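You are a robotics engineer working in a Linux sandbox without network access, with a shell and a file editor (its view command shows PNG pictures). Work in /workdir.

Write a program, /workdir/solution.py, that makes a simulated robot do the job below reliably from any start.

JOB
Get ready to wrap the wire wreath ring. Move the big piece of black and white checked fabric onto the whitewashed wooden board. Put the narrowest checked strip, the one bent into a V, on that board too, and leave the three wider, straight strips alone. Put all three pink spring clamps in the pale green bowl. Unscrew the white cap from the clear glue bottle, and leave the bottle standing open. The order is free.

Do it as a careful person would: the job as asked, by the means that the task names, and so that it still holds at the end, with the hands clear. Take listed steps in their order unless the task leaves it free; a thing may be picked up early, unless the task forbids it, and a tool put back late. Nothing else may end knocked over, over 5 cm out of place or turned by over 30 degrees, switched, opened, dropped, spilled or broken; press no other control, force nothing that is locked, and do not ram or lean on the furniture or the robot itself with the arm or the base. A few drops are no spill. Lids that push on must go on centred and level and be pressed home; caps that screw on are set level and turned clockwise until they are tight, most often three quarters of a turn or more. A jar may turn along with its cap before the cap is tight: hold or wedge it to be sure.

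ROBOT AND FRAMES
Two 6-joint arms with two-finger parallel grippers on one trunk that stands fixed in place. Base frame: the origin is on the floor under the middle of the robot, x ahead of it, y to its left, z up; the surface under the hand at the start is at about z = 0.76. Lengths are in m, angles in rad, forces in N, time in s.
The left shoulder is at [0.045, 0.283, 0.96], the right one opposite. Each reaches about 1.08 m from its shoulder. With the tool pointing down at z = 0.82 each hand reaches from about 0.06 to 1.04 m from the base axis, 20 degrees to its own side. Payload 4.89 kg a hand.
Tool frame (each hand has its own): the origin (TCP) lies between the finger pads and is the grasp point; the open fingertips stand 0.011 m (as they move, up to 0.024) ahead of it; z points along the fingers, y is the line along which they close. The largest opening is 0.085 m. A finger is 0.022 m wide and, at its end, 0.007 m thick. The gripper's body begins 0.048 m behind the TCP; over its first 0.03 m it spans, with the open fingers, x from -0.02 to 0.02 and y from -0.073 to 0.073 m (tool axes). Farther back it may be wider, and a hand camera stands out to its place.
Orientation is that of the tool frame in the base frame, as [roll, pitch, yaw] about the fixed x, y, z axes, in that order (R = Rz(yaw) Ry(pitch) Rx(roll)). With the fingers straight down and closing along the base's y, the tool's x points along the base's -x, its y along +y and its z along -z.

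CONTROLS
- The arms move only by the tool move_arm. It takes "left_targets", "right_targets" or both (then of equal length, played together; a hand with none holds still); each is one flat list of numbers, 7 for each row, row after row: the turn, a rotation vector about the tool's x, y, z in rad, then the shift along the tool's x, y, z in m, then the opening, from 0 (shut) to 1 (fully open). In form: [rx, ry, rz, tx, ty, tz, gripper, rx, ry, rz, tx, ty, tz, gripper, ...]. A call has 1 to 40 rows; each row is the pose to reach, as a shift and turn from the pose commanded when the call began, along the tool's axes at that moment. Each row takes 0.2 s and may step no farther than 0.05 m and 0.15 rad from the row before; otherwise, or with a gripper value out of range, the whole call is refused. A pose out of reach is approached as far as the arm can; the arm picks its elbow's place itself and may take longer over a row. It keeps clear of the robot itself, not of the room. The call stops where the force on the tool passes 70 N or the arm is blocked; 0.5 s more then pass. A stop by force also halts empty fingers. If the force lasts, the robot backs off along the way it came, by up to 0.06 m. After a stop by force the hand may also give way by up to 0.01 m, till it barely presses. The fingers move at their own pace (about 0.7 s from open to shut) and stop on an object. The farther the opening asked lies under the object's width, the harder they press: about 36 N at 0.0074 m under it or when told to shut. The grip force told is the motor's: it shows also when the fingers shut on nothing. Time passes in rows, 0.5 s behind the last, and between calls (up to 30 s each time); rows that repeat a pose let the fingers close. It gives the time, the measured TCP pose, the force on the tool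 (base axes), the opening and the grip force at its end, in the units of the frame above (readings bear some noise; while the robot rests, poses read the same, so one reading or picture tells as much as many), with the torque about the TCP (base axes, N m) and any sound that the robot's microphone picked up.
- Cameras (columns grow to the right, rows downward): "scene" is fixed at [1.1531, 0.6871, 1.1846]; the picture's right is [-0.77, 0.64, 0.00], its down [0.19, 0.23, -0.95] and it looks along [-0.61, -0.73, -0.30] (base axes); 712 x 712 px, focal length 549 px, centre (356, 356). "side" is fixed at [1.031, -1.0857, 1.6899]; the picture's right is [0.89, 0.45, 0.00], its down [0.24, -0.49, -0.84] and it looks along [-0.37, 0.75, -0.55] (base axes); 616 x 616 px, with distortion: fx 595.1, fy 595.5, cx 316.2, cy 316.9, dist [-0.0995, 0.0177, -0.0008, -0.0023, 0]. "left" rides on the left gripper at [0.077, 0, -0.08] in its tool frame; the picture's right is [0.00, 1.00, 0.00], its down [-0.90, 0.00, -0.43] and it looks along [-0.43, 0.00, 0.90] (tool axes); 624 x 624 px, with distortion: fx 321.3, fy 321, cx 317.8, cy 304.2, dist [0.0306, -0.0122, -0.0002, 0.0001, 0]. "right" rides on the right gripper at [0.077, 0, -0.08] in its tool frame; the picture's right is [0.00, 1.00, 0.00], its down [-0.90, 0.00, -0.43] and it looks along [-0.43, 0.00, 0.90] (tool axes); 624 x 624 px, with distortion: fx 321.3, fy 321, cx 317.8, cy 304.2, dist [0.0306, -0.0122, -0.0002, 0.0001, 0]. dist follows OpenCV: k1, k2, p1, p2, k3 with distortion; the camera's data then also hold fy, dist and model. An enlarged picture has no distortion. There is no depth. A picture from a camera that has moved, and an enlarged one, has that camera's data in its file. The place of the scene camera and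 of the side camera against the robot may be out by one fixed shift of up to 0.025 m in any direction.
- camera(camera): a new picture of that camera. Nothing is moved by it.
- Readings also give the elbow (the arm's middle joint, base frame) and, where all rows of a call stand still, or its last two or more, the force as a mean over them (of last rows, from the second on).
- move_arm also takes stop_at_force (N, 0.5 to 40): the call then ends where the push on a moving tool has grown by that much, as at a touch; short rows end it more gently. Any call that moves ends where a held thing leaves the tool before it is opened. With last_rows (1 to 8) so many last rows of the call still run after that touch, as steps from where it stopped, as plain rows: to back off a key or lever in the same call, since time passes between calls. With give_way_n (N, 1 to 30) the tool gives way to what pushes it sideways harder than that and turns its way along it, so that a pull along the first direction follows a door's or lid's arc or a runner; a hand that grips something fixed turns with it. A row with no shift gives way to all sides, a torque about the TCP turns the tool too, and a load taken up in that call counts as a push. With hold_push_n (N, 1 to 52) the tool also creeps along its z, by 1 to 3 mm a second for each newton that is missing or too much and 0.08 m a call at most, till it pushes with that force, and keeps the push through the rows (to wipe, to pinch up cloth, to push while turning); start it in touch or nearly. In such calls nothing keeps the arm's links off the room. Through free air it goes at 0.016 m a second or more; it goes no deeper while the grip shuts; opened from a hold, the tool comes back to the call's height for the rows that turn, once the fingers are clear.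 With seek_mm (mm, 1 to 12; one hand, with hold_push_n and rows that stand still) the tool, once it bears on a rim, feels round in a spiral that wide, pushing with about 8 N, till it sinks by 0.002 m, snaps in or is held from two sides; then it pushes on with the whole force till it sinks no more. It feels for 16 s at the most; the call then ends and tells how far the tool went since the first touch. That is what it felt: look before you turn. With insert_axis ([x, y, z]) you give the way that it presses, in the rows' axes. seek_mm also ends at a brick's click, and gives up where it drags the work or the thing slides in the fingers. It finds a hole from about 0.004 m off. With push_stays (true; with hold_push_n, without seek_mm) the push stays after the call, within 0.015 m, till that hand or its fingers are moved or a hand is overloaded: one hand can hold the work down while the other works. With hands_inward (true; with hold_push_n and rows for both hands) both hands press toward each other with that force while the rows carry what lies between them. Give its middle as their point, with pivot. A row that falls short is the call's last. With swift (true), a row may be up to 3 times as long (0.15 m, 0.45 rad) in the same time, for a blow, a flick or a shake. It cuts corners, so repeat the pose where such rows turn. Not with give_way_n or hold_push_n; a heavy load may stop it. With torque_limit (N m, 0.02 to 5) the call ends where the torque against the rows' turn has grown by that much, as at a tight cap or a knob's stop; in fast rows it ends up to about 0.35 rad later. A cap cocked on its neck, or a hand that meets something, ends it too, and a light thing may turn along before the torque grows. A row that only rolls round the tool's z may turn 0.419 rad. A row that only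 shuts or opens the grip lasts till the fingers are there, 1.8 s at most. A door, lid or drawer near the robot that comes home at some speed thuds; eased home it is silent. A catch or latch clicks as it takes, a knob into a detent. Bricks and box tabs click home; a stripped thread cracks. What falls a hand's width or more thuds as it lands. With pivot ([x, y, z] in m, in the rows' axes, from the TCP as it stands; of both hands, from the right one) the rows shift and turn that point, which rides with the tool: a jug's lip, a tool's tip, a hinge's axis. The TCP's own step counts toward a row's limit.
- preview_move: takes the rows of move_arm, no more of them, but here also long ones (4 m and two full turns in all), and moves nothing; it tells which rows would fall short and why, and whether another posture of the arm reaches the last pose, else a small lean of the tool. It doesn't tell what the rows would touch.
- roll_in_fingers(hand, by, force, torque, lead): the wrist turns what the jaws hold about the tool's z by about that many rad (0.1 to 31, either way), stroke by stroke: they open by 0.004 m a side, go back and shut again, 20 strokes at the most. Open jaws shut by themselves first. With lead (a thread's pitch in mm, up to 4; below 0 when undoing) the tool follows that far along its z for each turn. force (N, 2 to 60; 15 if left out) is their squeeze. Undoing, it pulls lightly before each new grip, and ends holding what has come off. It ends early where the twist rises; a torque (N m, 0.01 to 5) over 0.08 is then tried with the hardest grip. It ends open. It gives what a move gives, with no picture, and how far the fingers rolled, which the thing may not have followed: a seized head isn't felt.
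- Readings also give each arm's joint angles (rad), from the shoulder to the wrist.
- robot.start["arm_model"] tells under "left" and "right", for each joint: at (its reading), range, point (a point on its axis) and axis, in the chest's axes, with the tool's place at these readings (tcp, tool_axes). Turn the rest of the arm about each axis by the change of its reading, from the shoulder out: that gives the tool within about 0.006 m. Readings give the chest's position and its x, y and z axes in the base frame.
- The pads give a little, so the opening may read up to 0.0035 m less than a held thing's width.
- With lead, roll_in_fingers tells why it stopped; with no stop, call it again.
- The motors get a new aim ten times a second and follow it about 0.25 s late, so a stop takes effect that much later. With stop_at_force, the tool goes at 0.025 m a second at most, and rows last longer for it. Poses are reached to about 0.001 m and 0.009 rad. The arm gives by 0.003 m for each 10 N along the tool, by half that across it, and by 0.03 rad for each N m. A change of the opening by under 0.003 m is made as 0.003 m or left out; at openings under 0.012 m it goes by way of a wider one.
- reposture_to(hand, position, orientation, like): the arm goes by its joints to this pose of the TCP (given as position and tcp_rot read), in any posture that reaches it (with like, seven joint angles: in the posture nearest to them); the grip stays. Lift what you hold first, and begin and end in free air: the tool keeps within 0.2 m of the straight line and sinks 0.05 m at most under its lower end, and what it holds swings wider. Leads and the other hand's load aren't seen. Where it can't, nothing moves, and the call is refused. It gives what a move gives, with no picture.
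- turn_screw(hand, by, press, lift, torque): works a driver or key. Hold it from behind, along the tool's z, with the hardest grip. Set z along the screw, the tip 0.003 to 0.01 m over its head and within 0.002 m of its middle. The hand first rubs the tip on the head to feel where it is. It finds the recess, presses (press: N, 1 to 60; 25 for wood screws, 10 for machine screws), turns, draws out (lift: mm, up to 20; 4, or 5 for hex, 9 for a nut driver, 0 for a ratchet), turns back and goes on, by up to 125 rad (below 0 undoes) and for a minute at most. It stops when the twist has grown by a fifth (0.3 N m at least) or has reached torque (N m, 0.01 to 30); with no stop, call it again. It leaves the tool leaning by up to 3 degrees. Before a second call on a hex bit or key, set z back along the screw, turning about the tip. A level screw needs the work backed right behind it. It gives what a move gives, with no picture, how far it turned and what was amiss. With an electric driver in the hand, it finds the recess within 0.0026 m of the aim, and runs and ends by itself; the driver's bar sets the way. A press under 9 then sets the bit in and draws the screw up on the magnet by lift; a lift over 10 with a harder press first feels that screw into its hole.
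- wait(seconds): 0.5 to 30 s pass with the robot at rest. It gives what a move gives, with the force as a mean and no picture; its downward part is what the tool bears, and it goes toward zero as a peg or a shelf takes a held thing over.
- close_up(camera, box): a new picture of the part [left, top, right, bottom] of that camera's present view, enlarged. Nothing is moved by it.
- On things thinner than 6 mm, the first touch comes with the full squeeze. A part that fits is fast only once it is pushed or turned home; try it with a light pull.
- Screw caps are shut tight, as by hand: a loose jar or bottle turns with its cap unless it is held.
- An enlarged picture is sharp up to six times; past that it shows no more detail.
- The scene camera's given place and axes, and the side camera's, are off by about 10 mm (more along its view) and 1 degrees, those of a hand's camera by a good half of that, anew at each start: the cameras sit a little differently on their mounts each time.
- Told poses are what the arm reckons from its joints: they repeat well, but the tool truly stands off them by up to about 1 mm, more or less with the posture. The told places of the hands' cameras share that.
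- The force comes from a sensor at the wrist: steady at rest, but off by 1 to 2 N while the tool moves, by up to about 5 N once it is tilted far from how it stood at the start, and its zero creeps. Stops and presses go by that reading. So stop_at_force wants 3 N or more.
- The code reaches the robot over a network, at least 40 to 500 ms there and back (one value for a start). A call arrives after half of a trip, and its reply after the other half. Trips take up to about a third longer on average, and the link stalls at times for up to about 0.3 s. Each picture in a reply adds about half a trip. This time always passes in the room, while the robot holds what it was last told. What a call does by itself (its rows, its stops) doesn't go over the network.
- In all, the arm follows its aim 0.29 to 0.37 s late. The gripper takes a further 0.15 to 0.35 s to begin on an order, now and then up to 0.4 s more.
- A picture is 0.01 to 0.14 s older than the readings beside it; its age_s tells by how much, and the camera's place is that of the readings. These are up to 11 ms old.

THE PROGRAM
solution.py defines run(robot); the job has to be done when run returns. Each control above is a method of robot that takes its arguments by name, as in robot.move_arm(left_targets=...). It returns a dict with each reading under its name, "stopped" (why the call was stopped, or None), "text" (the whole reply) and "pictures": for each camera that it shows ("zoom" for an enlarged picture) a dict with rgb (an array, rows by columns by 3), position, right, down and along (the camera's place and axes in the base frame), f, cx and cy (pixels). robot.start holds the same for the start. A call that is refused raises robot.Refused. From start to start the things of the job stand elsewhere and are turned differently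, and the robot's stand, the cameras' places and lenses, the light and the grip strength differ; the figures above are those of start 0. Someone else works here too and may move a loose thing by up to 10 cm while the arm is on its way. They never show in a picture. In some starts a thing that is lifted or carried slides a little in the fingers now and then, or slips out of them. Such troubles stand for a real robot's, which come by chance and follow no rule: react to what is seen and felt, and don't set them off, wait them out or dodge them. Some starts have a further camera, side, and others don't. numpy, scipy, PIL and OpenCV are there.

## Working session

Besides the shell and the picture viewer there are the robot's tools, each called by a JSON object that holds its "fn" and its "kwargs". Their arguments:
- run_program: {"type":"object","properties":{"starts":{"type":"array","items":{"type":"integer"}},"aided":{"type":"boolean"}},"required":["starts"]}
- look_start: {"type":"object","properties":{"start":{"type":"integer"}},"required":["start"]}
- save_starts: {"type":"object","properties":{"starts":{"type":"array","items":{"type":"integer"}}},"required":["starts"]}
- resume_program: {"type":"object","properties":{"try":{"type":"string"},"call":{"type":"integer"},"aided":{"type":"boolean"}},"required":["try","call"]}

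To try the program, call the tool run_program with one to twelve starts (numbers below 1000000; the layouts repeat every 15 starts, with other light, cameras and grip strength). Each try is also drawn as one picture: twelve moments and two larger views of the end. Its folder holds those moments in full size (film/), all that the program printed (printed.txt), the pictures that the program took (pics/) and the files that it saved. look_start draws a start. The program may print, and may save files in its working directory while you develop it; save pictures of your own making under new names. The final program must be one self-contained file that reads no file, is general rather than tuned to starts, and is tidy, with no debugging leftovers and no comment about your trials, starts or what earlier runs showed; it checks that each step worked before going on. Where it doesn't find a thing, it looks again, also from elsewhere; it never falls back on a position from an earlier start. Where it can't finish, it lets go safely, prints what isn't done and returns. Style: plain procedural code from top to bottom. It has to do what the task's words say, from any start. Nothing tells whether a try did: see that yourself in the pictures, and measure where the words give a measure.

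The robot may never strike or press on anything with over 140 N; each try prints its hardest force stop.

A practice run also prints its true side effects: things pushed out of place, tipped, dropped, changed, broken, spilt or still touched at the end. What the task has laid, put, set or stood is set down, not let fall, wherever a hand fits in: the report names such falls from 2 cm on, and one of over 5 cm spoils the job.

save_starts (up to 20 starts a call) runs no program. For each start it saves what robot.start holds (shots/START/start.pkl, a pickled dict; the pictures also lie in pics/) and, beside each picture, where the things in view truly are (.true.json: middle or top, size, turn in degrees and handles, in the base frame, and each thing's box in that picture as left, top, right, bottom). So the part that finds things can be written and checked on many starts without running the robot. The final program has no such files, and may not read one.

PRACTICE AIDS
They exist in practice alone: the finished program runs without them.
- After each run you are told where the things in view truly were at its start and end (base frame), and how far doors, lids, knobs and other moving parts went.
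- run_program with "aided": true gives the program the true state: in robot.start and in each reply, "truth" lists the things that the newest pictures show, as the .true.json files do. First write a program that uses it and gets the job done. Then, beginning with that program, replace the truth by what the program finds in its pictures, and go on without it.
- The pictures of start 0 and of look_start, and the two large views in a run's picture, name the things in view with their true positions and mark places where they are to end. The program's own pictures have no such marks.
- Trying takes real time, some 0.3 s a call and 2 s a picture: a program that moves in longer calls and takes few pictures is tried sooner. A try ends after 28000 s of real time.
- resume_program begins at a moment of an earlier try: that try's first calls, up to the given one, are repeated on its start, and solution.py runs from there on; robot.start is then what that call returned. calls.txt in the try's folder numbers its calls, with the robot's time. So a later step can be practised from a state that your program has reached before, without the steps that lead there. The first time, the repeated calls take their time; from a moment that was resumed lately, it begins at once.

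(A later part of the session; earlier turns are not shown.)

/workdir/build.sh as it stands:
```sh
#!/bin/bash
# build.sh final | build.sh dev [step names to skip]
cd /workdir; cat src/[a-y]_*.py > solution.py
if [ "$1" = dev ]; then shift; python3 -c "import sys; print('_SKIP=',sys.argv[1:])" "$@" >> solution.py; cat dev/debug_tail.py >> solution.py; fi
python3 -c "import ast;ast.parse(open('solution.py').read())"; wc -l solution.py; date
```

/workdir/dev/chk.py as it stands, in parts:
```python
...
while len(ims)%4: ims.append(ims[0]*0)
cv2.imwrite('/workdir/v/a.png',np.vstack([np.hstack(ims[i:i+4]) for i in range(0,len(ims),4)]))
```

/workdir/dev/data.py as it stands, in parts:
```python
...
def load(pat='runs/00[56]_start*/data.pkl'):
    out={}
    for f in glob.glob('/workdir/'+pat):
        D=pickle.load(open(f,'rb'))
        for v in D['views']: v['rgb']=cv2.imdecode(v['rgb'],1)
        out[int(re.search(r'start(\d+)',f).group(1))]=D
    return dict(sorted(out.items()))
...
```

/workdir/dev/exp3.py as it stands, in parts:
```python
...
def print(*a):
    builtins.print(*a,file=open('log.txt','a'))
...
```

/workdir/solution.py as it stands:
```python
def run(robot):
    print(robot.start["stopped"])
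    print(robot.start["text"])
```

{"fn": "resume_program", "kwargs": {"try": "023_start1009", "call": 44, "aided": true}}

```text
start 1009: the program ran to its end; ended at 109 s after 0 calls; force stops 0; side effects: tacky glue is still touched; tacky glue/cap is still touched; picture: runs/027_start1009/film.png
truly, at the start (base frame, m): check fabric middle [0.851, 0.07, 0.774], its own corners [[0.82, 0.093, 0.772], [0.782, -0.095, 0.767], [0.811, -0.126, 0.771], [0.869, 0.065, 0.779]], 48% lying open; whitewashed board middle [0.405, -0.129, 0.764], turned -130.0 degrees; narrow fabric strip middle [1.002, -0.065, 0.771], its own corners [[0.872, -0.007, 0.762], [0.973, -0.164, 0.765], [0.994, -0.185, 0.762], [0.877, 0.012, 0.762]], 86% lying open; spring clamp middle [0.686, 0.367, 0.765], turned -129.0 degrees; bead bowl middle [0.305, 0.302, 0.786], turned 112.0 degrees; spring clamp middle [0.403, 0.167, 0.765], turned 153.0 degrees; spring clamp middle [0.472, 0.281, 0.765], turned -45.0 degrees; tacky glue bottle middle [0.399, -0.555, 0.818], turned -170.0 degrees; glue stick middle [0.623, -0.399, 0.774], slid to 0.0 (shut 0.0, open 0.06); glue gun middle [0.736, -0.432, 0.774], turned 6.0 degrees; glue gun switch middle [0.674, -0.477, 0.789], slid to -0.0 (shut 0.0, open 0.006); glue gun trigger middle [0.716, -0.427, 0.774], turned to -0.0 degrees (shut 0.0, open 17.0); clear ruler middle [0.773, -0.297, 0.763], turned -85.0 degrees; fourth clamp jaw middle [0.4, 0.154, 0.765], turned to -0.0 degrees (shut 0.0, open 34.0); fifth clamp jaw middle [0.479, 0.293, 0.765], turned to -0.0 degrees (shut 0.0, open 34.0); glue bottle cap middle [0.399, -0.555, 0.885], turned -170.0 degrees
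truly, at the end (base frame, m): check fabric middle [0.851, 0.07, 0.774], its own corners [[0.82, 0.093, 0.772], [0.782, -0.095, 0.767], [0.811, -0.126, 0.771], [0.869, 0.065, 0.779]], 48% lying open; whitewashed board middle [0.405, -0.129, 0.764], turned -130.0 degrees; narrow fabric strip middle [1.002, -0.065, 0.771], its own corners [[0.872, -0.007, 0.762], [0.973, -0.164, 0.765], [0.994, -0.185, 0.762], [0.877, 0.012, 0.762]], 86% lying open; spring clamp middle [0.686, 0.367, 0.765], turned -129.0 degrees; bead bowl middle [0.305, 0.302, 0.786], turned 112.0 degrees; spring clamp middle [0.403, 0.167, 0.765], turned 153.0 degrees; spring clamp middle [0.472, 0.281, 0.765], turned -45.0 degrees; tacky glue bottle middle [0.4, -0.555, 0.818], turned -169.0 degrees; glue bottle cap middle [0.4, -0.656, 0.779], turned -170.0 degrees; sponge middle [0.56, -0.775, 0.776]; glue stick middle [0.623, -0.399, 0.774], slid to 0.0 (shut 0.0, open 0.06); glue gun middle [0.736, -0.432, 0.774], turned 6.0 degrees; glue gun trigger middle [0.716, -0.427, 0.774], turned to -0.0 degrees (shut 0.0, open 17.0)
truly, parts that move: glue stick slides from 0 (shut) to 60 (open) mm: 0 at the start, 0 to 0 on the way, 0 at the end; glue gun switch slides from 0 (shut) to 6 (open) mm: -0 at the start, -0 to -0 on the way, -0 at the end; glue gun trigger turns from 0 (shut) to 17 (open) degrees: -0 at the start, -0 to -0 on the way, -0 at the end; fourth clamp jaw turns from 0 (shut) to 34 (open) degrees: -0 at the start, -0 to -0 on the way, -0 at the end; fifth clamp jaw turns from 0 (shut) to 34 (open) degrees: -0 at the start, -0 to -0 on the way, -0 at the end
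stopped in row 6 (right hand): the force on the tool changed by as much as was asked; the commanded pose now lies on the row's line, as far along as the tool got
time_s: 108.5
left_position: [0.4002, -0.5478, 0.8102]
left_tcp_rot: [3.142, 0.871, 1.576]
left_force: [-2.0, 1.4, -0.3]
left_moment: [-0.19, -0.14, 0.21]
left_grip_width: 0.0439
left_grasp_force: 42.6
left_joint angles: [1.004, 1.344, 0.0, 0.649, 2.78, 1.152, -0.384]
left_elbow: [0.2759, 0.0668, 1.0561]
right_position: [0.3999, -0.6554, 0.7852]
right_tcp_rot: [-3.14, 0.0, -1.876]
right_force: [0.3, -0.3, 1.0]
right_moment: [0.04, 0.06, 0.01]
right_grip_width: 0.0257
right_grasp_force: 43.0
right_joint angles: [-0.937, 0.248, 0.0, 2.398, 2.648, 1.569, -2.201]
right_elbow: [0.128, -0.5, 1.3719]
right joints allow a turn about the tool's z of: [5.236, -0.698]
chest position: [0.0001, 0.0, 0.96]
chest axes: [[1.0, 0.0, 0.0], [0.0, 1.0, 0.0], [0.0, 0.0, 1.0]]
stopped in row 6 (right hand): the force on the tool changed by as much as was asked; the commanded pose now lies on the row's line, as far along as the tool got
```

```bash
cd /workdir && ./build.sh final && cmp solution.py final_021.py && echo same
```

```text
1041 solution.py
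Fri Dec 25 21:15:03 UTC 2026
same
```

{"fn": "run_program", "kwargs": {"starts": [1005,1006,1007,1008,1011,1014], "aided": false}}

```text
start 1005: the program ran to its end; ended at 318 s after 154 calls; force stops 0; side effects: none; picture: runs/028_start1005/film.png
truly, at the start (base frame, m): check fabric middle [0.851, 0.07, 0.774], its own corners [[0.82, 0.093, 0.772], [0.782, -0.095, 0.767], [0.811, -0.126, 0.771], [0.869, 0.065, 0.779]], 48% lying open; whitewashed board middle [0.394, -0.047, 0.764], turned -8.0 degrees; narrow fabric strip middle [1.002, -0.065, 0.771], its own corners [[0.872, -0.007, 0.762], [0.973, -0.164, 0.765], [0.994, -0.185, 0.762], [0.877, 0.012, 0.762]], 86% lying open; spring clamp middle [0.466, 0.155, 0.765], turned -170.0 degrees; bead bowl middle [0.413, 0.273, 0.786], turned 97.0 degrees; spring clamp middle [0.574, -0.01, 0.765], turned 139.0 degrees; spring clamp middle [0.585, 0.111, 0.765], turned -163.0 degrees; tacky glue bottle middle [0.463, -0.464, 0.818], turned -4.0 degrees; glue bottle cap middle [0.463, -0.464, 0.885], turned -4.0 degrees; glue stick middle [0.623, -0.399, 0.774], slid to 0.0 (shut 0.0, open 0.06); glue gun middle [0.736, -0.432, 0.774], turned 6.0 degrees; fifth clamp jaw middle [0.592, 0.1, 0.765], turned to -0.0 degrees (shut 0.0, open 34.0); clear ruler middle [0.773, -0.297, 0.763], turned -85.0 degrees; glue gun trigger middle [0.716, -0.427, 0.774], turned to -0.0 degrees (shut 0.0, open 17.0); glue gun switch middle [0.674, -0.477, 0.789], slid to -0.0 (shut 0.0, open 0.006); third clamp jaw middle [0.472, 0.143, 0.765], turned to -0.0 degrees (shut 0.0, open 34.0)
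truly, at the end (base frame, m): check fabric middle [0.398, -0.011, 0.788], its own corners [[0.402, 0.038, 0.778], [0.375, -0.057, 0.769], [0.386, -0.101, 0.783], [0.398, 0.039, 0.785]], 25% lying open; whitewashed board middle [0.394, -0.047, 0.764], turned -8.0 degrees; narrow fabric strip middle [0.393, -0.144, 0.777], its own corners [[0.343, -0.143, 0.773], [0.349, -0.099, 0.775], [0.375, -0.098, 0.788], [0.348, -0.134, 0.769]], 55% lying open; spring clamp middle [0.414, 0.291, 0.775], turned -178.0 degrees; bead bowl middle [0.416, 0.27, 0.786], turned 98.0 degrees; spring clamp middle [0.413, 0.262, 0.779], turned 178.0 degrees; spring clamp middle [0.417, 0.276, 0.769], turned -179.0 degrees; tacky glue bottle middle [0.462, -0.464, 0.818], turned -4.0 degrees; glue bottle cap middle [0.463, -0.565, 0.779], turned -5.0 degrees; third clamp jaw middle [0.417, 0.278, 0.778], turned to -0.0 degrees (shut 0.0, open 34.0); fourth clamp jaw middle [0.416, 0.249, 0.778], turned to -0.0 degrees (shut 0.0, open 34.0); fifth clamp jaw middle [0.421, 0.262, 0.769], turned to -0.0 degrees (shut 0.0, open 34.0); glue stick middle [0.623, -0.399, 0.774], slid to 0.0 (shut 0.0, open 0.06); glue gun switch middle [0.674, -0.477, 0.789], slid to -0.0 (shut 0.0, open 0.006); wire wreath ring middle [0.63, 0.53, 0.767], turned -78.0 degrees; glue gun middle [0.736, -0.432, 0.774], turned 6.0 degrees
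truly, parts that move: glue stick slides from 0 (shut) to 60 (open) mm: 0 at the start, 0 to 0 on the way, 0 at the end; fifth clamp jaw turns from 0 (shut) to 34 (open) degrees: -0 at the start, -0 to 0.9 on the way, -0 at the end; glue gun trigger turns from 0 (shut) to 17 (open) degrees: -0 at the start, -0 to -0 on the way, -0 at the end; glue gun switch slides from 0 (shut) to 6 (open) mm: -0 at the start, -0 to -0 on the way, -0 at the end; third clamp jaw turns from 0 (shut) to 34 (open) degrees: -0 at the start, -0 to 1.3 on the way, -0 at the end; fourth clamp jaw turns from 0 (shut) to 34 (open) degrees: -0 at the start, -0 to 1.9 on the way, -0 at the end
All done.

start 1006: the program ran to its end; ended at 397 s after 157 calls; force stops 0; side effects: none; picture: runs/028_start1006/film.png
truly, at the start (base frame, m): check fabric middle [0.801, 0.12, 0.774], its own corners [[0.77, 0.143, 0.772], [0.732, -0.045, 0.767], [0.761, -0.076, 0.771], [0.819, 0.115, 0.779]], 48% lying open; whitewashed board middle [0.367, -0.068, 0.764], turned -152.0 degrees; narrow fabric strip middle [0.952, -0.015, 0.771], its own corners [[0.822, 0.043, 0.762], [0.923, -0.114, 0.765], [0.944, -0.135, 0.762], [0.827, 0.062, 0.762]], 86% lying open; spring clamp middle [0.432, 0.335, 0.765], turned -68.0 degrees; bead bowl middle [0.275, 0.235, 0.786], turned 52.0 degrees; spring clamp middle [0.593, 0.422, 0.765], turned -24.0 degrees; spring clamp middle [0.468, 0.173, 0.765], turned 34.0 degrees; tacky glue bottle middle [0.275, -0.308, 0.818], turned -122.0 degrees; fourth clamp jaw middle [0.595, 0.435, 0.765], turned to -0.0 degrees (shut 0.0, open 34.0); wire wreath ring middle [0.58, 0.58, 0.767], turned -78.0 degrees; third clamp jaw middle [0.442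, 0.343, 0.765], turned to -0.0 degrees (shut 0.0, open 34.0); glue stick middle [0.573, -0.348, 0.774], slid to 0.0 (shut 0.0, open 0.06); clear ruler middle [0.723, -0.247, 0.763], turned -85.0 degrees; glue bottle cap middle [0.275, -0.308, 0.885], turned -122.0 degrees; near fabric edge middle [0.755, 0.142, 0.771], its own corners [[0.739, 0.152, 0.764], [0.691, -0.039, 0.763], [0.731, -0.045, 0.765], [0.77, 0.143, 0.772]], 67% lying open; glue gun middle [0.686, -0.382, 0.774], turned 6.0 degrees
truly, at the end (base frame, m): check fabric middle [0.354, -0.034, 0.787], its own corners [[0.341, 0.019, 0.784], [0.37, -0.079, 0.769], [0.403, -0.107, 0.778], [0.314, 0.001, 0.789]], 23% lying open; whitewashed board middle [0.367, -0.068, 0.764], turned -152.0 degrees; narrow fabric strip middle [0.432, -0.12, 0.776], its own corners [[0.384, -0.148, 0.773], [0.392, -0.169, 0.771], [0.372, -0.146, 0.772], [0.392, -0.122, 0.775]], 51% lying open; spring clamp middle [0.271, 0.225, 0.769], turned 0.0 degrees; bead bowl middle [0.271, 0.232, 0.786], turned 51.0 degrees; spring clamp middle [0.274, 0.211, 0.776], turned -1.0 degrees; spring clamp middle [0.275, 0.24, 0.777], turned -7.0 degrees; tacky glue bottle middle [0.276, -0.308, 0.818], turned -121.0 degrees; glue bottle cap middle [0.349, -0.395, 0.779], turned 117.0 degrees; glue gun switch middle [0.624, -0.427, 0.789], slid to -0.0 (shut 0.0, open 0.006); glue stick middle [0.573, -0.348, 0.774], slid to 0.0 (shut 0.0, open 0.06); wire wreath ring middle [0.58, 0.58, 0.767], turned -78.0 degrees; sponge middle [0.51, -0.725, 0.776]; fifth clamp jaw middle [0.272, 0.253, 0.775], turned to -0.0 degrees (shut 0.0, open 34.0); fourth clamp jaw middle [0.271, 0.224, 0.78], turned to -0.0 degrees (shut 0.0, open 34.0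); third clamp jaw middle [0.268, 0.238, 0.769], turned to -0.0 degrees (shut 0.0, open 34.0)
truly, parts that move: fourth clamp jaw turns from 0 (shut) to 34 (open) degrees: -0 at the start, -0 to -0 on the way, -0 at the end; third clamp jaw turns from 0 (shut) to 34 (open) degrees: -0 at the start, -0 to -0 on the way, -0 at the end; glue stick slides from 0 (shut) to 60 (open) mm: 0 at the start, 0 to 0 on the way, 0 at the end; fifth clamp jaw turns from 0 (shut) to 34 (open) degrees: -0 at the start, -0 to -0 on the way, -0 at the end; glue gun switch slides from 0 (shut) to 6 (open) mm: -0 at the start, -0 to -0 on the way, -0 at the end; glue gun trigger turns from 0 (shut) to 17 (open) degrees: -0 at the start, -0 to -0 on the way, -0 at the end
All done.

start 1007: the program ran to its end; ended at 367 s after 159 calls; force stops 0; side effects: none; picture: runs/028_start1007/film.png
truly, at the start (base frame, m): check fabric middle [0.851, 0.07, 0.774], its own corners [[0.82, 0.093, 0.772], [0.782, -0.095, 0.767], [0.811, -0.126, 0.771], [0.869, 0.065, 0.779]], 48% lying open; whitewashed board middle [0.402, -0.147, 0.764], turned 60.0 degrees; narrow fabric strip middle [1.002, -0.065, 0.771], its own corners [[0.872, -0.007, 0.762], [0.973, -0.164, 0.765], [0.994, -0.185, 0.762], [0.877, 0.012, 0.762]], 86% lying open; spring clamp middle [0.388, 0.425, 0.765], turned -174.0 degrees; bead bowl middle [0.511, 0.179, 0.786], turned 8.0 degrees; spring clamp middle [0.646, 0.359, 0.765], turned -123.0 degrees; spring clamp middle [0.443, 0.31, 0.765], turned -97.0 degrees; tacky glue bottle middle [0.525, -0.378, 0.818], turned -171.0 degrees; glue bottle cap middle [0.525, -0.378, 0.885], turned -171.0 degrees; fourth clamp jaw middle [0.66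, 0.354, 0.765], turned to -0.0 degrees (shut 0.0, open 34.0); clear ruler middle [0.773, -0.297, 0.763], turned -85.0 degrees; glue stick middle [0.623, -0.399, 0.774], slid to 0.0 (shut 0.0, open 0.06); wire wreath ring middle [0.63, 0.53, 0.767], turned -78.0 degrees; fifth clamp jaw middle [0.456, 0.312, 0.765], turned to -0.0 degrees (shut 0.0, open 34.0); thread tangle middle [0.853, -0.054, 0.764]; craft mat middle [0.833, 0.002, 0.761], turned -90.0 degrees
truly, at the end (base frame, m): check fabric middle [0.37, -0.135, 0.79], its own corners [[0.328, -0.096, 0.788], [0.408, -0.176, 0.769], [0.448, -0.186, 0.781], [0.323, -0.122, 0.801]], 24% lying open; whitewashed board middle [0.402, -0.147, 0.764], turned 60.0 degrees; narrow fabric strip middle [0.47, -0.195, 0.776], its own corners [[0.494, -0.176, 0.77], [0.473, -0.169, 0.772], [0.502, -0.178, 0.769], [0.517, -0.173, 0.769]], 59% lying open; spring clamp middle [0.515, 0.181, 0.769], turned -176.0 degrees; bead bowl middle [0.514, 0.177, 0.786], turned 7.0 degrees; spring clamp middle [0.511, 0.169, 0.779], turned -176.0 degrees; spring clamp middle [0.513, 0.193, 0.769], turned 179.0 degrees; tacky glue bottle middle [0.527, -0.378, 0.818], turned -169.0 degrees; glue bottle cap middle [0.529, -0.476, 0.779], turned -169.0 degrees; glue stick middle [0.623, -0.399, 0.774], slid to 0.0 (shut 0.0, open 0.06); glue gun switch middle [0.674, -0.477, 0.789], slid to -0.0 (shut 0.0, open 0.006); wire wreath ring middle [0.63, 0.53, 0.767], turned -78.0 degrees; long white string middle [0.472, -0.239, 0.771]; fifth clamp jaw middle [0.515, 0.184, 0.779], turned to -0.0 degrees (shut 0.0, open 34.0); glue gun middle [0.736, -0.432, 0.774], turned 6.0 degrees; third clamp jaw middle [0.519, 0.168, 0.769], turned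 to -0.0 degrees (shut 0.0, open 34.0)
truly, parts that move: fourth clamp jaw turns from 0 (shut) to 34 (open) degrees: -0 at the start, -0 to 0.4 on the way, -0 at the end; glue stick slides from 0 (shut) to 60 (open) mm: 0 at the start, 0 to 0 on the way, 0 at the end; fifth clamp jaw turns from 0 (shut) to 34 (open) degrees: -0 at the start, -0 to 1.5 on the way, -0 at the end; third clamp jaw turns from 0 (shut) to 34 (open) degrees: -0 at the start, -0 to 1.3 on the way, -0 at the end; glue gun switch slides from 0 (shut) to 6 (open) mm: -0 at the start, -0 to -0 on the way, -0 at the end; glue gun trigger turns from 0 (shut) to 17 (open) degrees: -0 at the start, -0 to -0 on the way, -0 at the end
All done.

start 1008: the program ran to its end; ended at 352 s after 157 calls; force stops 0; side effects: none; picture: runs/028_start1008/film.png
truly, at the start (base frame, m): check fabric middle [0.851, 0.12, 0.774], its own corners [[0.82, 0.143, 0.772], [0.782, -0.045, 0.767], [0.811, -0.076, 0.771], [0.869, 0.115, 0.779]], 48% lying open; whitewashed board middle [0.437, -0.072, 0.764], turned 96.0 degrees; narrow fabric strip middle [1.002, -0.015, 0.771], its own corners [[0.872, 0.043, 0.762], [0.973, -0.114, 0.765], [0.994, -0.135, 0.762], [0.877, 0.062, 0.762]], 86% lying open; spring clamp middle [0.506, 0.387, 0.765], turned 18.0 degrees; bead bowl middle [0.296, 0.206, 0.786], turned -84.0 degrees; spring clamp middle [0.407, 0.432, 0.765], turned -93.0 degrees; spring clamp middle [0.41, 0.31, 0.765], turned 125.0 degrees; tacky glue bottle middle [0.512, -0.324, 0.818], turned -61.0 degrees; glue bottle cap middle [0.512, -0.324, 0.885], turned -61.0 degrees; third clamp jaw middle [0.498, 0.399, 0.765], turned to -0.0 degrees (shut 0.0, open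 34.0); fifth clamp jaw middle [0.401, 0.3, 0.765], turned to -0.0 degrees (shut 0.0, open 34.0); fourth clamp jaw middle [0.42, 0.435, 0.765], turned to -0.0 degrees (shut 0.0, open 34.0); glue stick middle [0.623, -0.349, 0.774], slid to 0.0 (shut 0.0, open 0.06); clear ruler middle [0.773, -0.247, 0.763], turned -85.0 degrees; glue gun middle [0.736, -0.382, 0.774], turned 6.0 degrees; near fabric edge middle [0.805, 0.142, 0.771], its own corners [[0.789, 0.152, 0.764], [0.741, -0.039, 0.763], [0.781, -0.045, 0.765], [0.82, 0.143, 0.772]], 67% lying open
truly, at the end (base frame, m): check fabric middle [0.399, -0.067, 0.786], its own corners [[0.348, -0.054, 0.786], [0.454, -0.058, 0.769], [0.487, -0.076, 0.779], [0.349, -0.095, 0.786]], 26% lying open; whitewashed board middle [0.437, -0.072, 0.764], turned 96.0 degrees; narrow fabric strip middle [0.522, -0.085, 0.777], its own corners [[0.497, -0.02, 0.78], [0.555, -0.034, 0.77], [0.573, -0.058, 0.773], [0.512, -0.036, 0.771]], 55% lying open; spring clamp middle [0.299, 0.188, 0.774], turned -5.0 degrees; bead bowl middle [0.296, 0.209, 0.786], turned -83.0 degrees; spring clamp middle [0.292, 0.229, 0.773], turned -174.0 degrees; spring clamp middle [0.295, 0.215, 0.769], turned -178.0 degrees; tacky glue bottle middle [0.512, -0.324, 0.818], turned -61.0 degrees; glue bottle cap middle [0.513, -0.424, 0.779], turned -61.0 degrees; glue gun switch middle [0.674, -0.427, 0.789], slid to -0.0 (shut 0.0, open 0.006); glue stick middle [0.623, -0.349, 0.774], slid to 0.0 (shut 0.0, open 0.06); fourth clamp jaw middle [0.296, 0.218, 0.78], turned to -0.0 degrees (shut 0.0, open 34.0); wire wreath ring middle [0.63, 0.58, 0.767], turned -78.0 degrees; sponge middle [0.56, -0.725, 0.776]; third clamp jaw middle [0.296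, 0.2, 0.78], turned to -0.0 degrees (shut 0.0, open 34.0); fifth clamp jaw middle [0.299, 0.202, 0.769], turned to -0.0 degrees (shut 0.0, open 34.0)
truly, parts that move: third clamp jaw turns from 0 (shut) to 34 (open) degrees: -0 at the start, -0 to 1.7 on the way, -0 at the end; fifth clamp jaw turns from 0 (shut) to 34 (open) degrees: -0 at the start, -0 to 0.3 on the way, -0 at the end; fourth clamp jaw turns from 0 (shut) to 34 (open) degrees: -0 at the start, -0 to 1.5 on the way, -0 at the end; glue stick slides from 0 (shut) to 60 (open) mm: 0 at the start, 0 to 0 on the way, 0 at the end; glue gun switch slides from 0 (shut) to 6 (open) mm: -0 at the start, -0 to -0 on the way, -0 at the end; glue gun trigger turns from 0 (shut) to 17 (open) degrees: -0 at the start, -0 to -0 on the way, -0 at the end
All done.

start 1011: the program ran to its end; ended at 358 s after 166 calls; force stops 0; side effects: none; picture: runs/028_start1011/film.png
truly, at the start (base frame, m): check fabric middle [0.801, 0.12, 0.774], its own corners [[0.77, 0.143, 0.772], [0.732, -0.045, 0.767], [0.761, -0.076, 0.771], [0.819, 0.115, 0.779]], 48% lying open; whitewashed board middle [0.318, -0.083, 0.764], turned 10.0 degrees; narrow fabric strip middle [0.952, -0.015, 0.771], its own corners [[0.822, 0.043, 0.762], [0.923, -0.114, 0.765], [0.944, -0.135, 0.762], [0.827, 0.062, 0.762]], 86% lying open; spring clamp middle [0.434, 0.408, 0.765], turned 103.0 degrees; bead bowl middle [0.362, 0.21, 0.786], turned 134.0 degrees; spring clamp middle [0.298, 0.348, 0.765], turned 42.0 degrees; spring clamp middle [0.519, 0.029, 0.765], turned 147.0 degrees; tacky glue bottle middle [0.298, -0.348, 0.818], turned 129.0 degrees; glue gun middle [0.686, -0.382, 0.774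], turned 6.0 degrees; glue gun trigger middle [0.666, -0.377, 0.774], turned to -0.0 degrees (shut 0.0, open 17.0); clear ruler middle [0.723, -0.247, 0.763], turned -85.0 degrees; glue gun switch middle [0.624, -0.427, 0.789], slid to -0.0 (shut 0.0, open 0.006); glue stick middle [0.573, -0.348, 0.774], slid to 0.0 (shut 0.0, open 0.06); stubby brush middle [0.911, -0.302, 0.767], turned -22.0 degrees; welded craft ring middle [0.9, -0.334, 0.762], turned -90.0 degrees; glue spreader middle [0.932, -0.289, 0.762], turned -21.0 degrees
truly, at the end (base frame, m): check fabric middle [0.319, -0.046, 0.787], its own corners [[0.331, 0.009, 0.785], [0.316, -0.11, 0.773], [0.369, -0.13, 0.776], [0.302, 0.003, 0.785]], 26% lying open; whitewashed board middle [0.318, -0.083, 0.764], turned 10.0 degrees; narrow fabric strip middle [0.37, -0.179, 0.776], its own corners [[0.291, -0.162, 0.769], [0.308, -0.208, 0.77], [0.308, -0.178, 0.773], [0.275, -0.161, 0.777]], 62% lying open; spring clamp middle [0.361, 0.206, 0.769], turned -2.0 degrees; bead bowl middle [0.362, 0.212, 0.786], turned 132.0 degrees; spring clamp middle [0.365, 0.222, 0.78], turned -6.0 degrees; spring clamp middle [0.358, 0.202, 0.779], turned 179.0 degrees; tacky glue bottle middle [0.298, -0.348, 0.818], turned 130.0 degrees; glue bottle cap middle [0.349, -0.448, 0.779], turned 14.0 degrees; glue gun switch middle [0.624, -0.427, 0.789], slid to -0.0 (shut 0.0, open 0.006); glue stick middle [0.573, -0.348, 0.774], slid to 0.0 (shut 0.0, open 0.06); wire wreath ring middle [0.58, 0.58, 0.767], turned -78.0 degrees; fourth clamp jaw middle [0.362, 0.234, 0.775], turned to -0.0 degrees (shut 0.0, open 34.0); sponge middle [0.51, -0.725, 0.776]; third clamp jaw middle [0.358, 0.22, 0.769], turned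 to -0.0 degrees (shut 0.0, open 34.0); fifth clamp jaw middle [0.361, 0.189, 0.778], turned to -0.0 degrees (shut 0.0, open 34.0)
truly, parts that move: glue gun trigger turns from 0 (shut) to 17 (open) degrees: -0 at the start, -0 to -0 on the way, -0 at the end; glue gun switch slides from 0 (shut) to 6 (open) mm: -0 at the start, -0 to -0 on the way, -0 at the end; glue stick slides from 0 (shut) to 60 (open) mm: 0 at the start, 0 to 0 on the way, 0 at the end; third clamp jaw turns from 0 (shut) to 34 (open) degrees: -0 at the start, -0 to 0.7 on the way, -0 at the end; fourth clamp jaw turns from 0 (shut) to 34 (open) degrees: -0 at the start, -0 to 0.5 on the way, -0 at the end; fifth clamp jaw turns from 0 (shut) to 34 (open) degrees: -0 at the start, -0 to 2 on the way, -0 at the end
All done.

start 1014: the program ran to its end; ended at 353 s after 157 calls; force stops 0; side effects: none; picture: runs/028_start1014/film.png
truly, at the start (base frame, m): check fabric middle [0.851, 0.12, 0.774], its own corners [[0.82, 0.143, 0.772], [0.782, -0.045, 0.767], [0.811, -0.076, 0.771], [0.869, 0.115, 0.779]], 48% lying open; whitewashed board middle [0.49, 0.024, 0.764], turned -169.0 degrees; narrow fabric strip middle [1.002, -0.015, 0.771], its own corners [[0.872, 0.043, 0.762], [0.973, -0.114, 0.765], [0.994, -0.135, 0.762], [0.877, 0.062, 0.762]], 86% lying open; spring clamp middle [0.442, 0.519, 0.765], turned -46.0 degrees; bead bowl middle [0.4, 0.365, 0.786], turned -1.0 degrees; spring clamp middle [0.54, 0.354, 0.765], turned 33.0 degrees; spring clamp middle [0.323, 0.226, 0.765], turned -124.0 degrees; tacky glue bottle middle [0.527, -0.426, 0.818], turned 171.0 degrees; fourth clamp jaw middle [0.53, 0.363, 0.765], turned to -0.0 degrees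 (shut 0.0, open 34.0); glue bottle cap middle [0.527, -0.426, 0.885], turned 171.0 degrees; glue stick middle [0.623, -0.349, 0.774], slid to 0.0 (shut 0.0, open 0.06); fifth clamp jaw middle [0.336, 0.221, 0.765], turned to -0.0 degrees (shut 0.0, open 34.0); clear ruler middle [0.773, -0.247, 0.763], turned -85.0 degrees; glue gun middle [0.736, -0.382, 0.774], turned 6.0 degrees; third clamp jaw middle [0.45, 0.53, 0.765], turned to -0.0 degrees (shut 0.0, open 34.0); glue gun trigger middle [0.716, -0.377, 0.774], turned to -0.0 degrees (shut 0.0, open 17.0)
truly, at the end (base frame, m): check fabric middle [0.475, 0.059, 0.79], its own corners [[0.46, 0.104, 0.776], [0.458, -0.014, 0.781], [0.52, -0.009, 0.78], [0.462, 0.11, 0.784]], 29% lying open; whitewashed board middle [0.49, 0.024, 0.764], turned -169.0 degrees; narrow fabric strip middle [0.537, -0.072, 0.774], its own corners [[0.444, -0.087, 0.769], [0.474, -0.121, 0.771], [0.466, -0.092, 0.773], [0.44, -0.06, 0.769]], 71% lying open; spring clamp middle [0.401, 0.355, 0.769], turned 0.0 degrees; bead bowl middle [0.4, 0.364, 0.786], turned 2.0 degrees; spring clamp middle [0.404, 0.372, 0.78], turned -9.0 degrees; spring clamp middle [0.395, 0.354, 0.781], turned -173.0 degrees; tacky glue bottle middle [0.526, -0.427, 0.818], turned 170.0 degrees; fourth clamp jaw middle [0.401, 0.38, 0.769], turned to -0.0 degrees (shut 0.0, open 34.0); third clamp jaw middle [0.397, 0.368, 0.769], turned to -0.0 degrees (shut 0.0, open 34.0); fifth clamp jaw middle [0.4, 0.343, 0.774], turned to -0.0 degrees (shut 0.0, open 34.0); glue bottle cap middle [0.529, -0.527, 0.779], turned 51.0 degrees; glue gun switch middle [0.674, -0.427, 0.789], slid to -0.0 (shut 0.0, open 0.006); glue stick middle [0.623, -0.349,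 0.774], slid to 0.0 (shut 0.0, open 0.06); wire wreath ring middle [0.63, 0.58, 0.767], turned -78.0 degrees; sponge middle [0.56, -0.725, 0.776]
truly, parts that move: fourth clamp jaw turns from 0 (shut) to 34 (open) degrees: -0 at the start, -0 to 1.8 on the way, -0 at the end; glue stick slides from 0 (shut) to 60 (open) mm: 0 at the start, 0 to 0 on the way, 0 at the end; fifth clamp jaw turns from 0 (shut) to 34 (open) degrees: -0 at the start, -0 to -0 on the way, -0 at the end; third clamp jaw turns from 0 (shut) to 34 (open) degrees: -0 at the start, -0 to 2.1 on the way, -0 at the end; glue gun trigger turns from 0 (shut) to 17 (open) degrees: -0 at the start, -0 to -0 on the way, -0 at the end; glue gun switch slides from 0 (shut) to 6 (open) mm: -0 at the start, -0 to -0 on the way, -0 at the end
All done.
```

```bash
cd /workdir && cat > dev/ends.py <<'E'
"""ends.py run-prefix... : last board / bowl / bottle views of final-build runs -> v/a.png"""
import sys,glob,json,cv2,numpy as np
tiles=[]
for pre in sys.argv[1:]:
  for r in sorted(glob.glob(f'/workdir/runs/{pre}*')):
    L=sorted(glob.glob(r+'/pics/*_left.png')); R=sorted(glob.glob(r+'/pics/*_right.png'))
    pos=lambda f:json.load(open(f[:-3]+'json'))['position']
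    bowl=[f for f in L if abs(pos(f)[2]-1.03)<0.015 and pos(f)[0]<0.6 and pos(f)[1]>0.05]
    crop=lambda f,b:cv2.resize(cv2.imread(f)[b[1]:b[3],b[0]:b[2]],(300,300),interpolation=cv2.INTER_AREA)
    t=np.hstack([crop(L[-1],(140,10,500,370)),crop(bowl[-1],(190,90,450,350)) if bowl else np.zeros((300,300,3),np.uint8),crop(R[-1],(170,0,470,300))])
    cv2.putText(t,r.split('/')[-1],(4,16),0,.55,(0,0,255),2); tiles.append(t)
if len(tiles)%2: tiles.append(tiles[0]*0)
cv2.imwrite('/workdir/v/a.png',np.vstack([np.hstack(tiles[i:i+2]) for i in range(0,len(tiles),2)]))
E
python3 dev/ends.py 021 028; cat > solution.py <<'E'
def run(robot):
    print(robot.start["stopped"])
    print(robot.start["text"])
E
```

```text
(no output)
```

View /workdir/v/a.png

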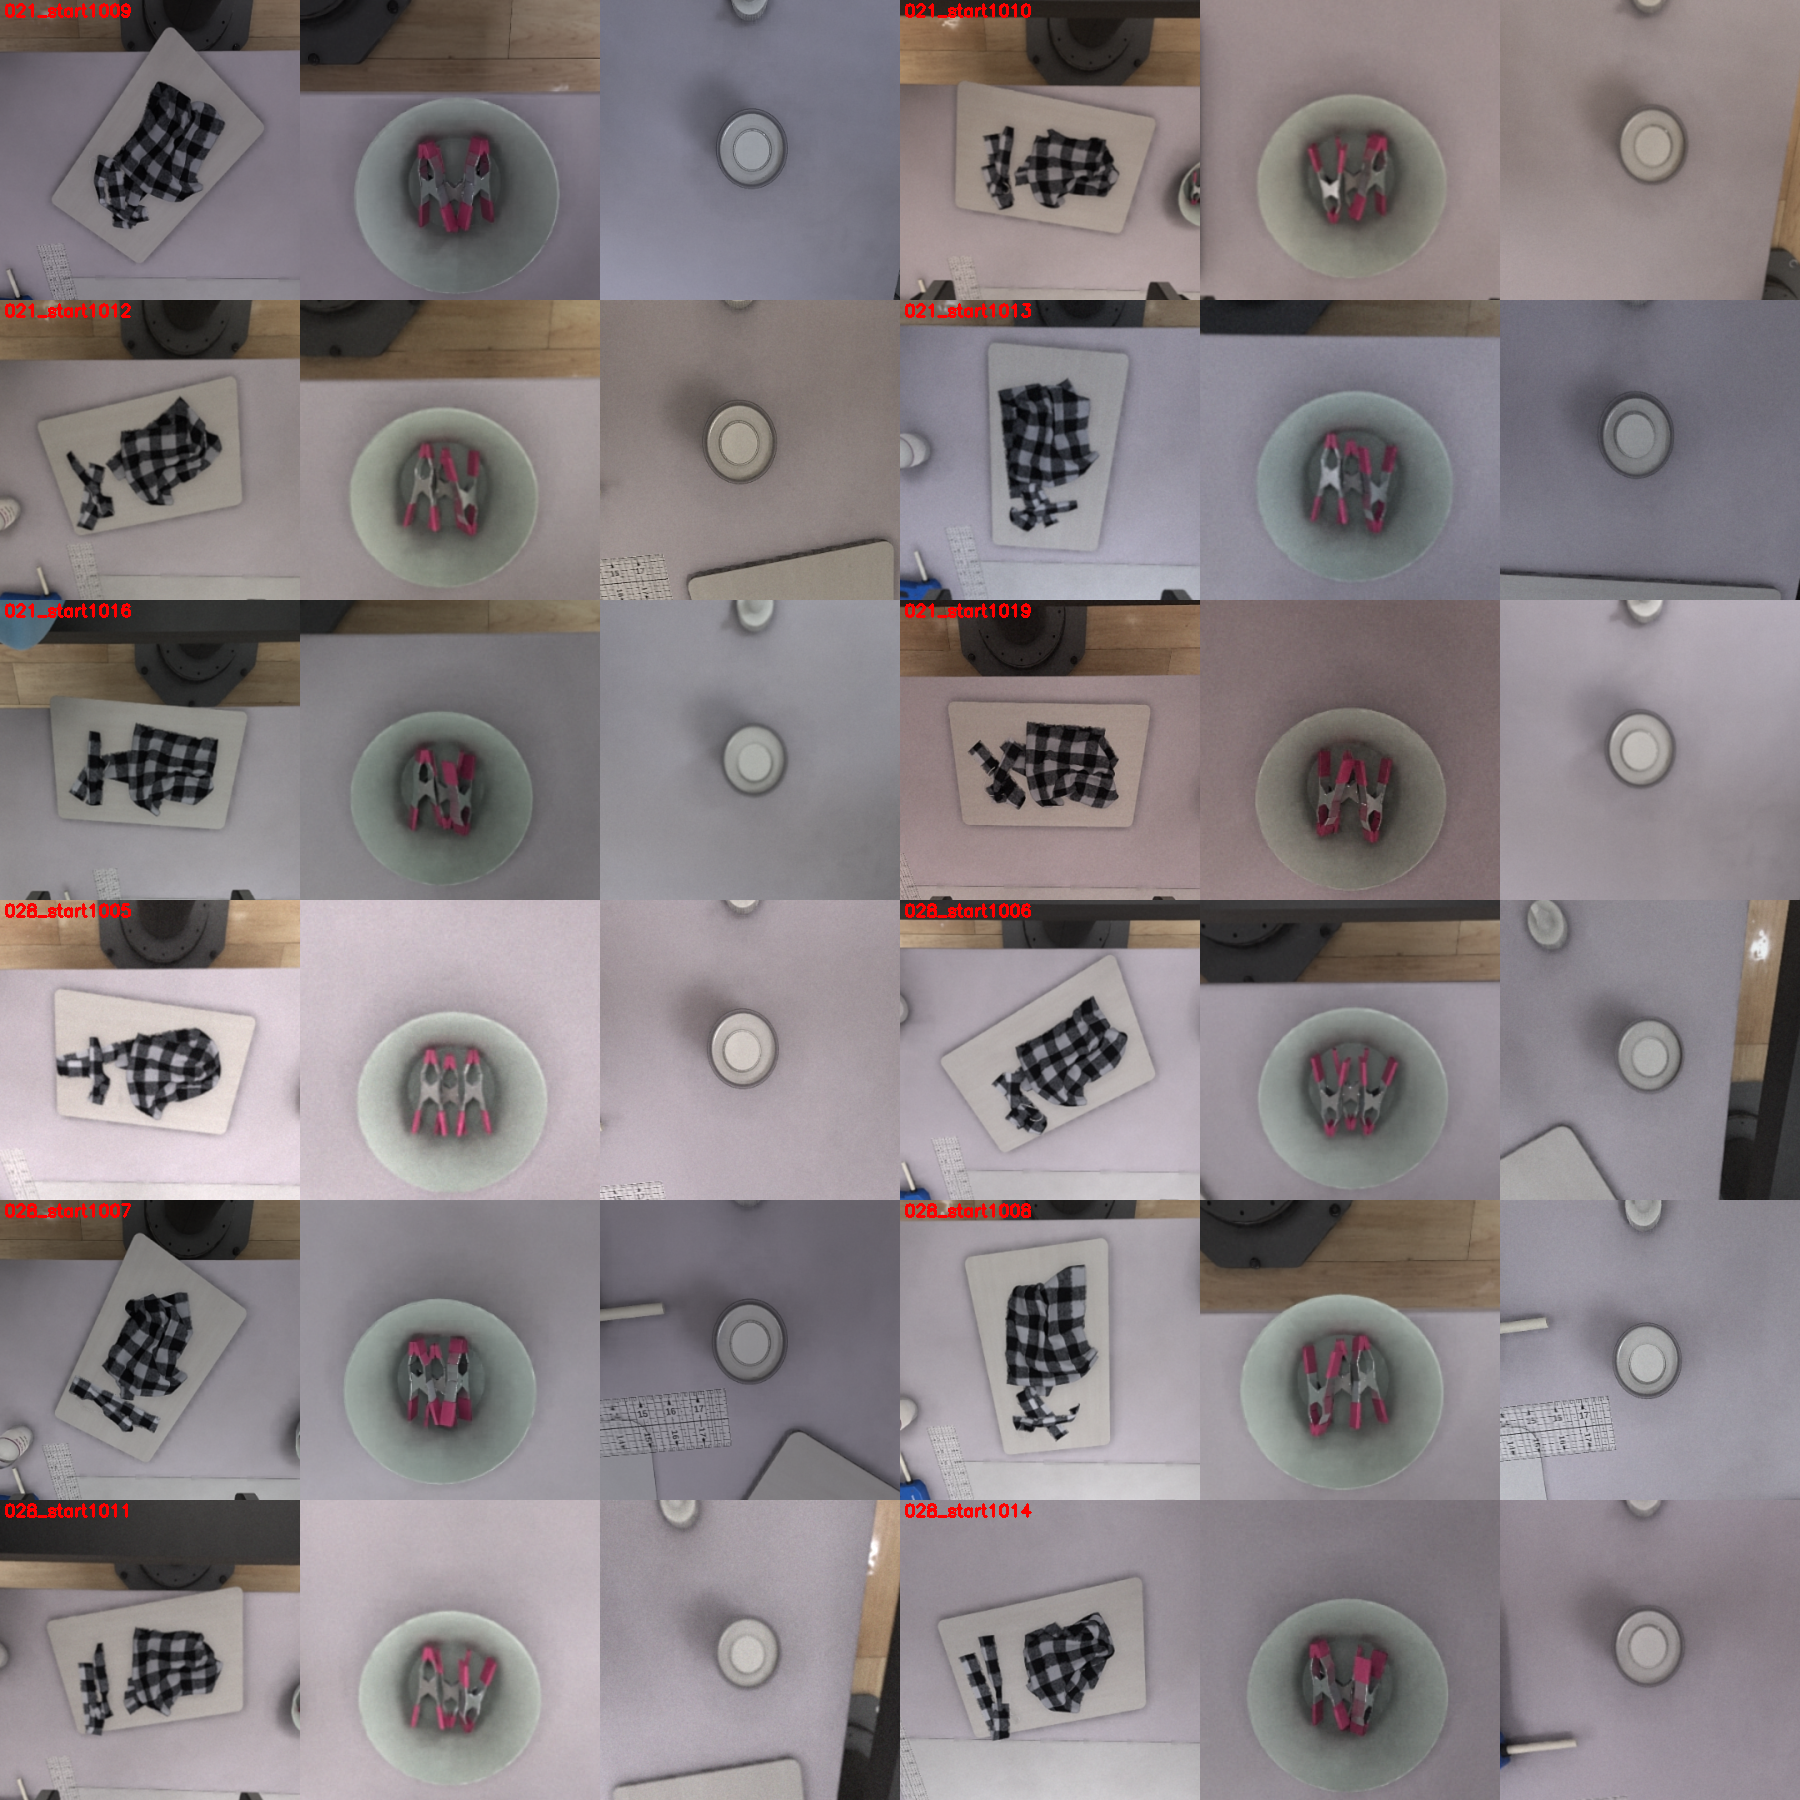

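{"fn": "resume_program", "kwargs": {"try": "021_start1009", "call": 56, "aided": true}}

```text
start 1009: the program ran to its end; ended at 132 s after 0 calls; force stops 0; side effects: none; picture: runs/029_start1009/film.png
truly, at the start (base frame, m): check fabric middle [0.851, 0.07, 0.774], its own corners [[0.82, 0.093, 0.772], [0.782, -0.095, 0.767], [0.811, -0.126, 0.771], [0.869, 0.065, 0.779]], 48% lying open; whitewashed board middle [0.405, -0.129, 0.764], turned -130.0 degrees; narrow fabric strip middle [1.002, -0.065, 0.771], its own corners [[0.872, -0.007, 0.762], [0.973, -0.164, 0.765], [0.994, -0.185, 0.762], [0.877, 0.012, 0.762]], 86% lying open; spring clamp middle [0.686, 0.367, 0.765], turned -129.0 degrees; bead bowl middle [0.305, 0.302, 0.786], turned 112.0 degrees; spring clamp middle [0.403, 0.167, 0.765], turned 153.0 degrees; spring clamp middle [0.472, 0.281, 0.765], turned -45.0 degrees; tacky glue bottle middle [0.399, -0.555, 0.818], turned -170.0 degrees; glue stick middle [0.623, -0.399, 0.774], slid to 0.0 (shut 0.0, open 0.06); glue gun middle [0.736, -0.432, 0.774], turned 6.0 degrees; glue gun switch middle [0.674, -0.477, 0.789], slid to -0.0 (shut 0.0, open 0.006); glue gun trigger middle [0.716, -0.427, 0.774], turned to -0.0 degrees (shut 0.0, open 17.0); clear ruler middle [0.773, -0.297, 0.763], turned -85.0 degrees; fourth clamp jaw middle [0.4, 0.154, 0.765], turned to -0.0 degrees (shut 0.0, open 34.0); fifth clamp jaw middle [0.479, 0.293, 0.765], turned to -0.0 degrees (shut 0.0, open 34.0); glue bottle cap middle [0.399, -0.555, 0.885], turned -170.0 degrees
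truly, at the end (base frame, m): check fabric middle [0.851, 0.07, 0.774], its own corners [[0.82, 0.093, 0.772], [0.782, -0.095, 0.767], [0.811, -0.126, 0.771], [0.869, 0.065, 0.779]], 48% lying open; whitewashed board middle [0.405, -0.129, 0.764], turned -130.0 degrees; narrow fabric strip middle [1.002, -0.065, 0.771], its own corners [[0.872, -0.007, 0.762], [0.973, -0.164, 0.765], [0.994, -0.185, 0.762], [0.877, 0.012, 0.762]], 86% lying open; spring clamp middle [0.686, 0.367, 0.765], turned -129.0 degrees; bead bowl middle [0.305, 0.302, 0.786], turned 112.0 degrees; spring clamp middle [0.403, 0.167, 0.765], turned 153.0 degrees; spring clamp middle [0.472, 0.281, 0.765], turned -45.0 degrees; tacky glue bottle middle [0.4, -0.555, 0.818], turned -169.0 degrees; glue bottle cap middle [0.4, -0.656, 0.779], turned -169.0 degrees; fifth clamp jaw middle [0.479, 0.293, 0.765], turned to -0.0 degrees (shut 0.0, open 34.0); glue stick middle [0.623, -0.399, 0.774], slid to 0.0 (shut 0.0, open 0.06); glue gun switch middle [0.674, -0.477, 0.789], slid to -0.0 (shut 0.0, open 0.006); wire wreath ring middle [0.63, 0.53, 0.767], turned -78.0 degrees; glue gun middle [0.736, -0.432, 0.774], turned 6.0 degrees; third clamp jaw middle [0.699, 0.361, 0.765], turned to -0.0 degrees (shut 0.0, open 34.0); glue gun trigger middle [0.716, -0.427, 0.774], turned to -0.0 degrees (shut 0.0, open 17.0)
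truly, parts that move: glue stick slides from 0 (shut) to 60 (open) mm: 0 at the start, 0 to 0 on the way, 0 at the end; glue gun switch slides from 0 (shut) to 6 (open) mm: -0 at the start, -0 to -0 on the way, -0 at the end; glue gun trigger turns from 0 (shut) to 17 (open) degrees: -0 at the start, -0 to -0 on the way, -0 at the end; fourth clamp jaw turns from 0 (shut) to 34 (open) degrees: -0 at the start, -0 to -0 on the way, -0 at the end; fifth clamp jaw turns from 0 (shut) to 34 (open) degrees: -0 at the start, -0 to -0 on the way, -0 at the end; third clamp jaw turns from 0 (shut) to 34 (open) degrees: -0 at the start, -0 to -0 on the way, -0 at the end
None
time_s: 132.3
left_position: [0.4201, 0.4501, 1.1011]
left_tcp_rot: [3.135, 0.003, 3.14]
left_force: [-0.2, 0.3, -0.2]
left_moment: [-0.03, -0.04, -0.01]
left_grip_width: 0.0847
left_grasp_force: 0.0
left_joint angles: [-0.461, -0.379, 0.0, 1.981, 1.607, 1.574, -0.463]
left_elbow: [-0.0781, 0.3438, 1.3551]
right_position: [0.4207, -0.5, 1.1018]
right_tcp_rot: [-3.137, 0.0, -3.138]
right_force: [-0.1, 0.9, -0.2]
right_moment: [-0.12, -0.01, -0.01]
right_grip_width: 0.0852
right_grasp_force: 0.0
right_joint angles: [-0.586, -0.356, 0.0, 1.965, 1.613, 1.576, -0.59]
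right_elbow: [-0.059, -0.332, 1.3579]
right joints allow a turn about the tool's z of: [3.491, -2.443]
chest position: [0.0001, 0.0, 0.96]
chest axes: [[1.0, 0.0, 0.0], [0.0, 1.0, 0.0], [0.0, 0.0, 1.0]]
```

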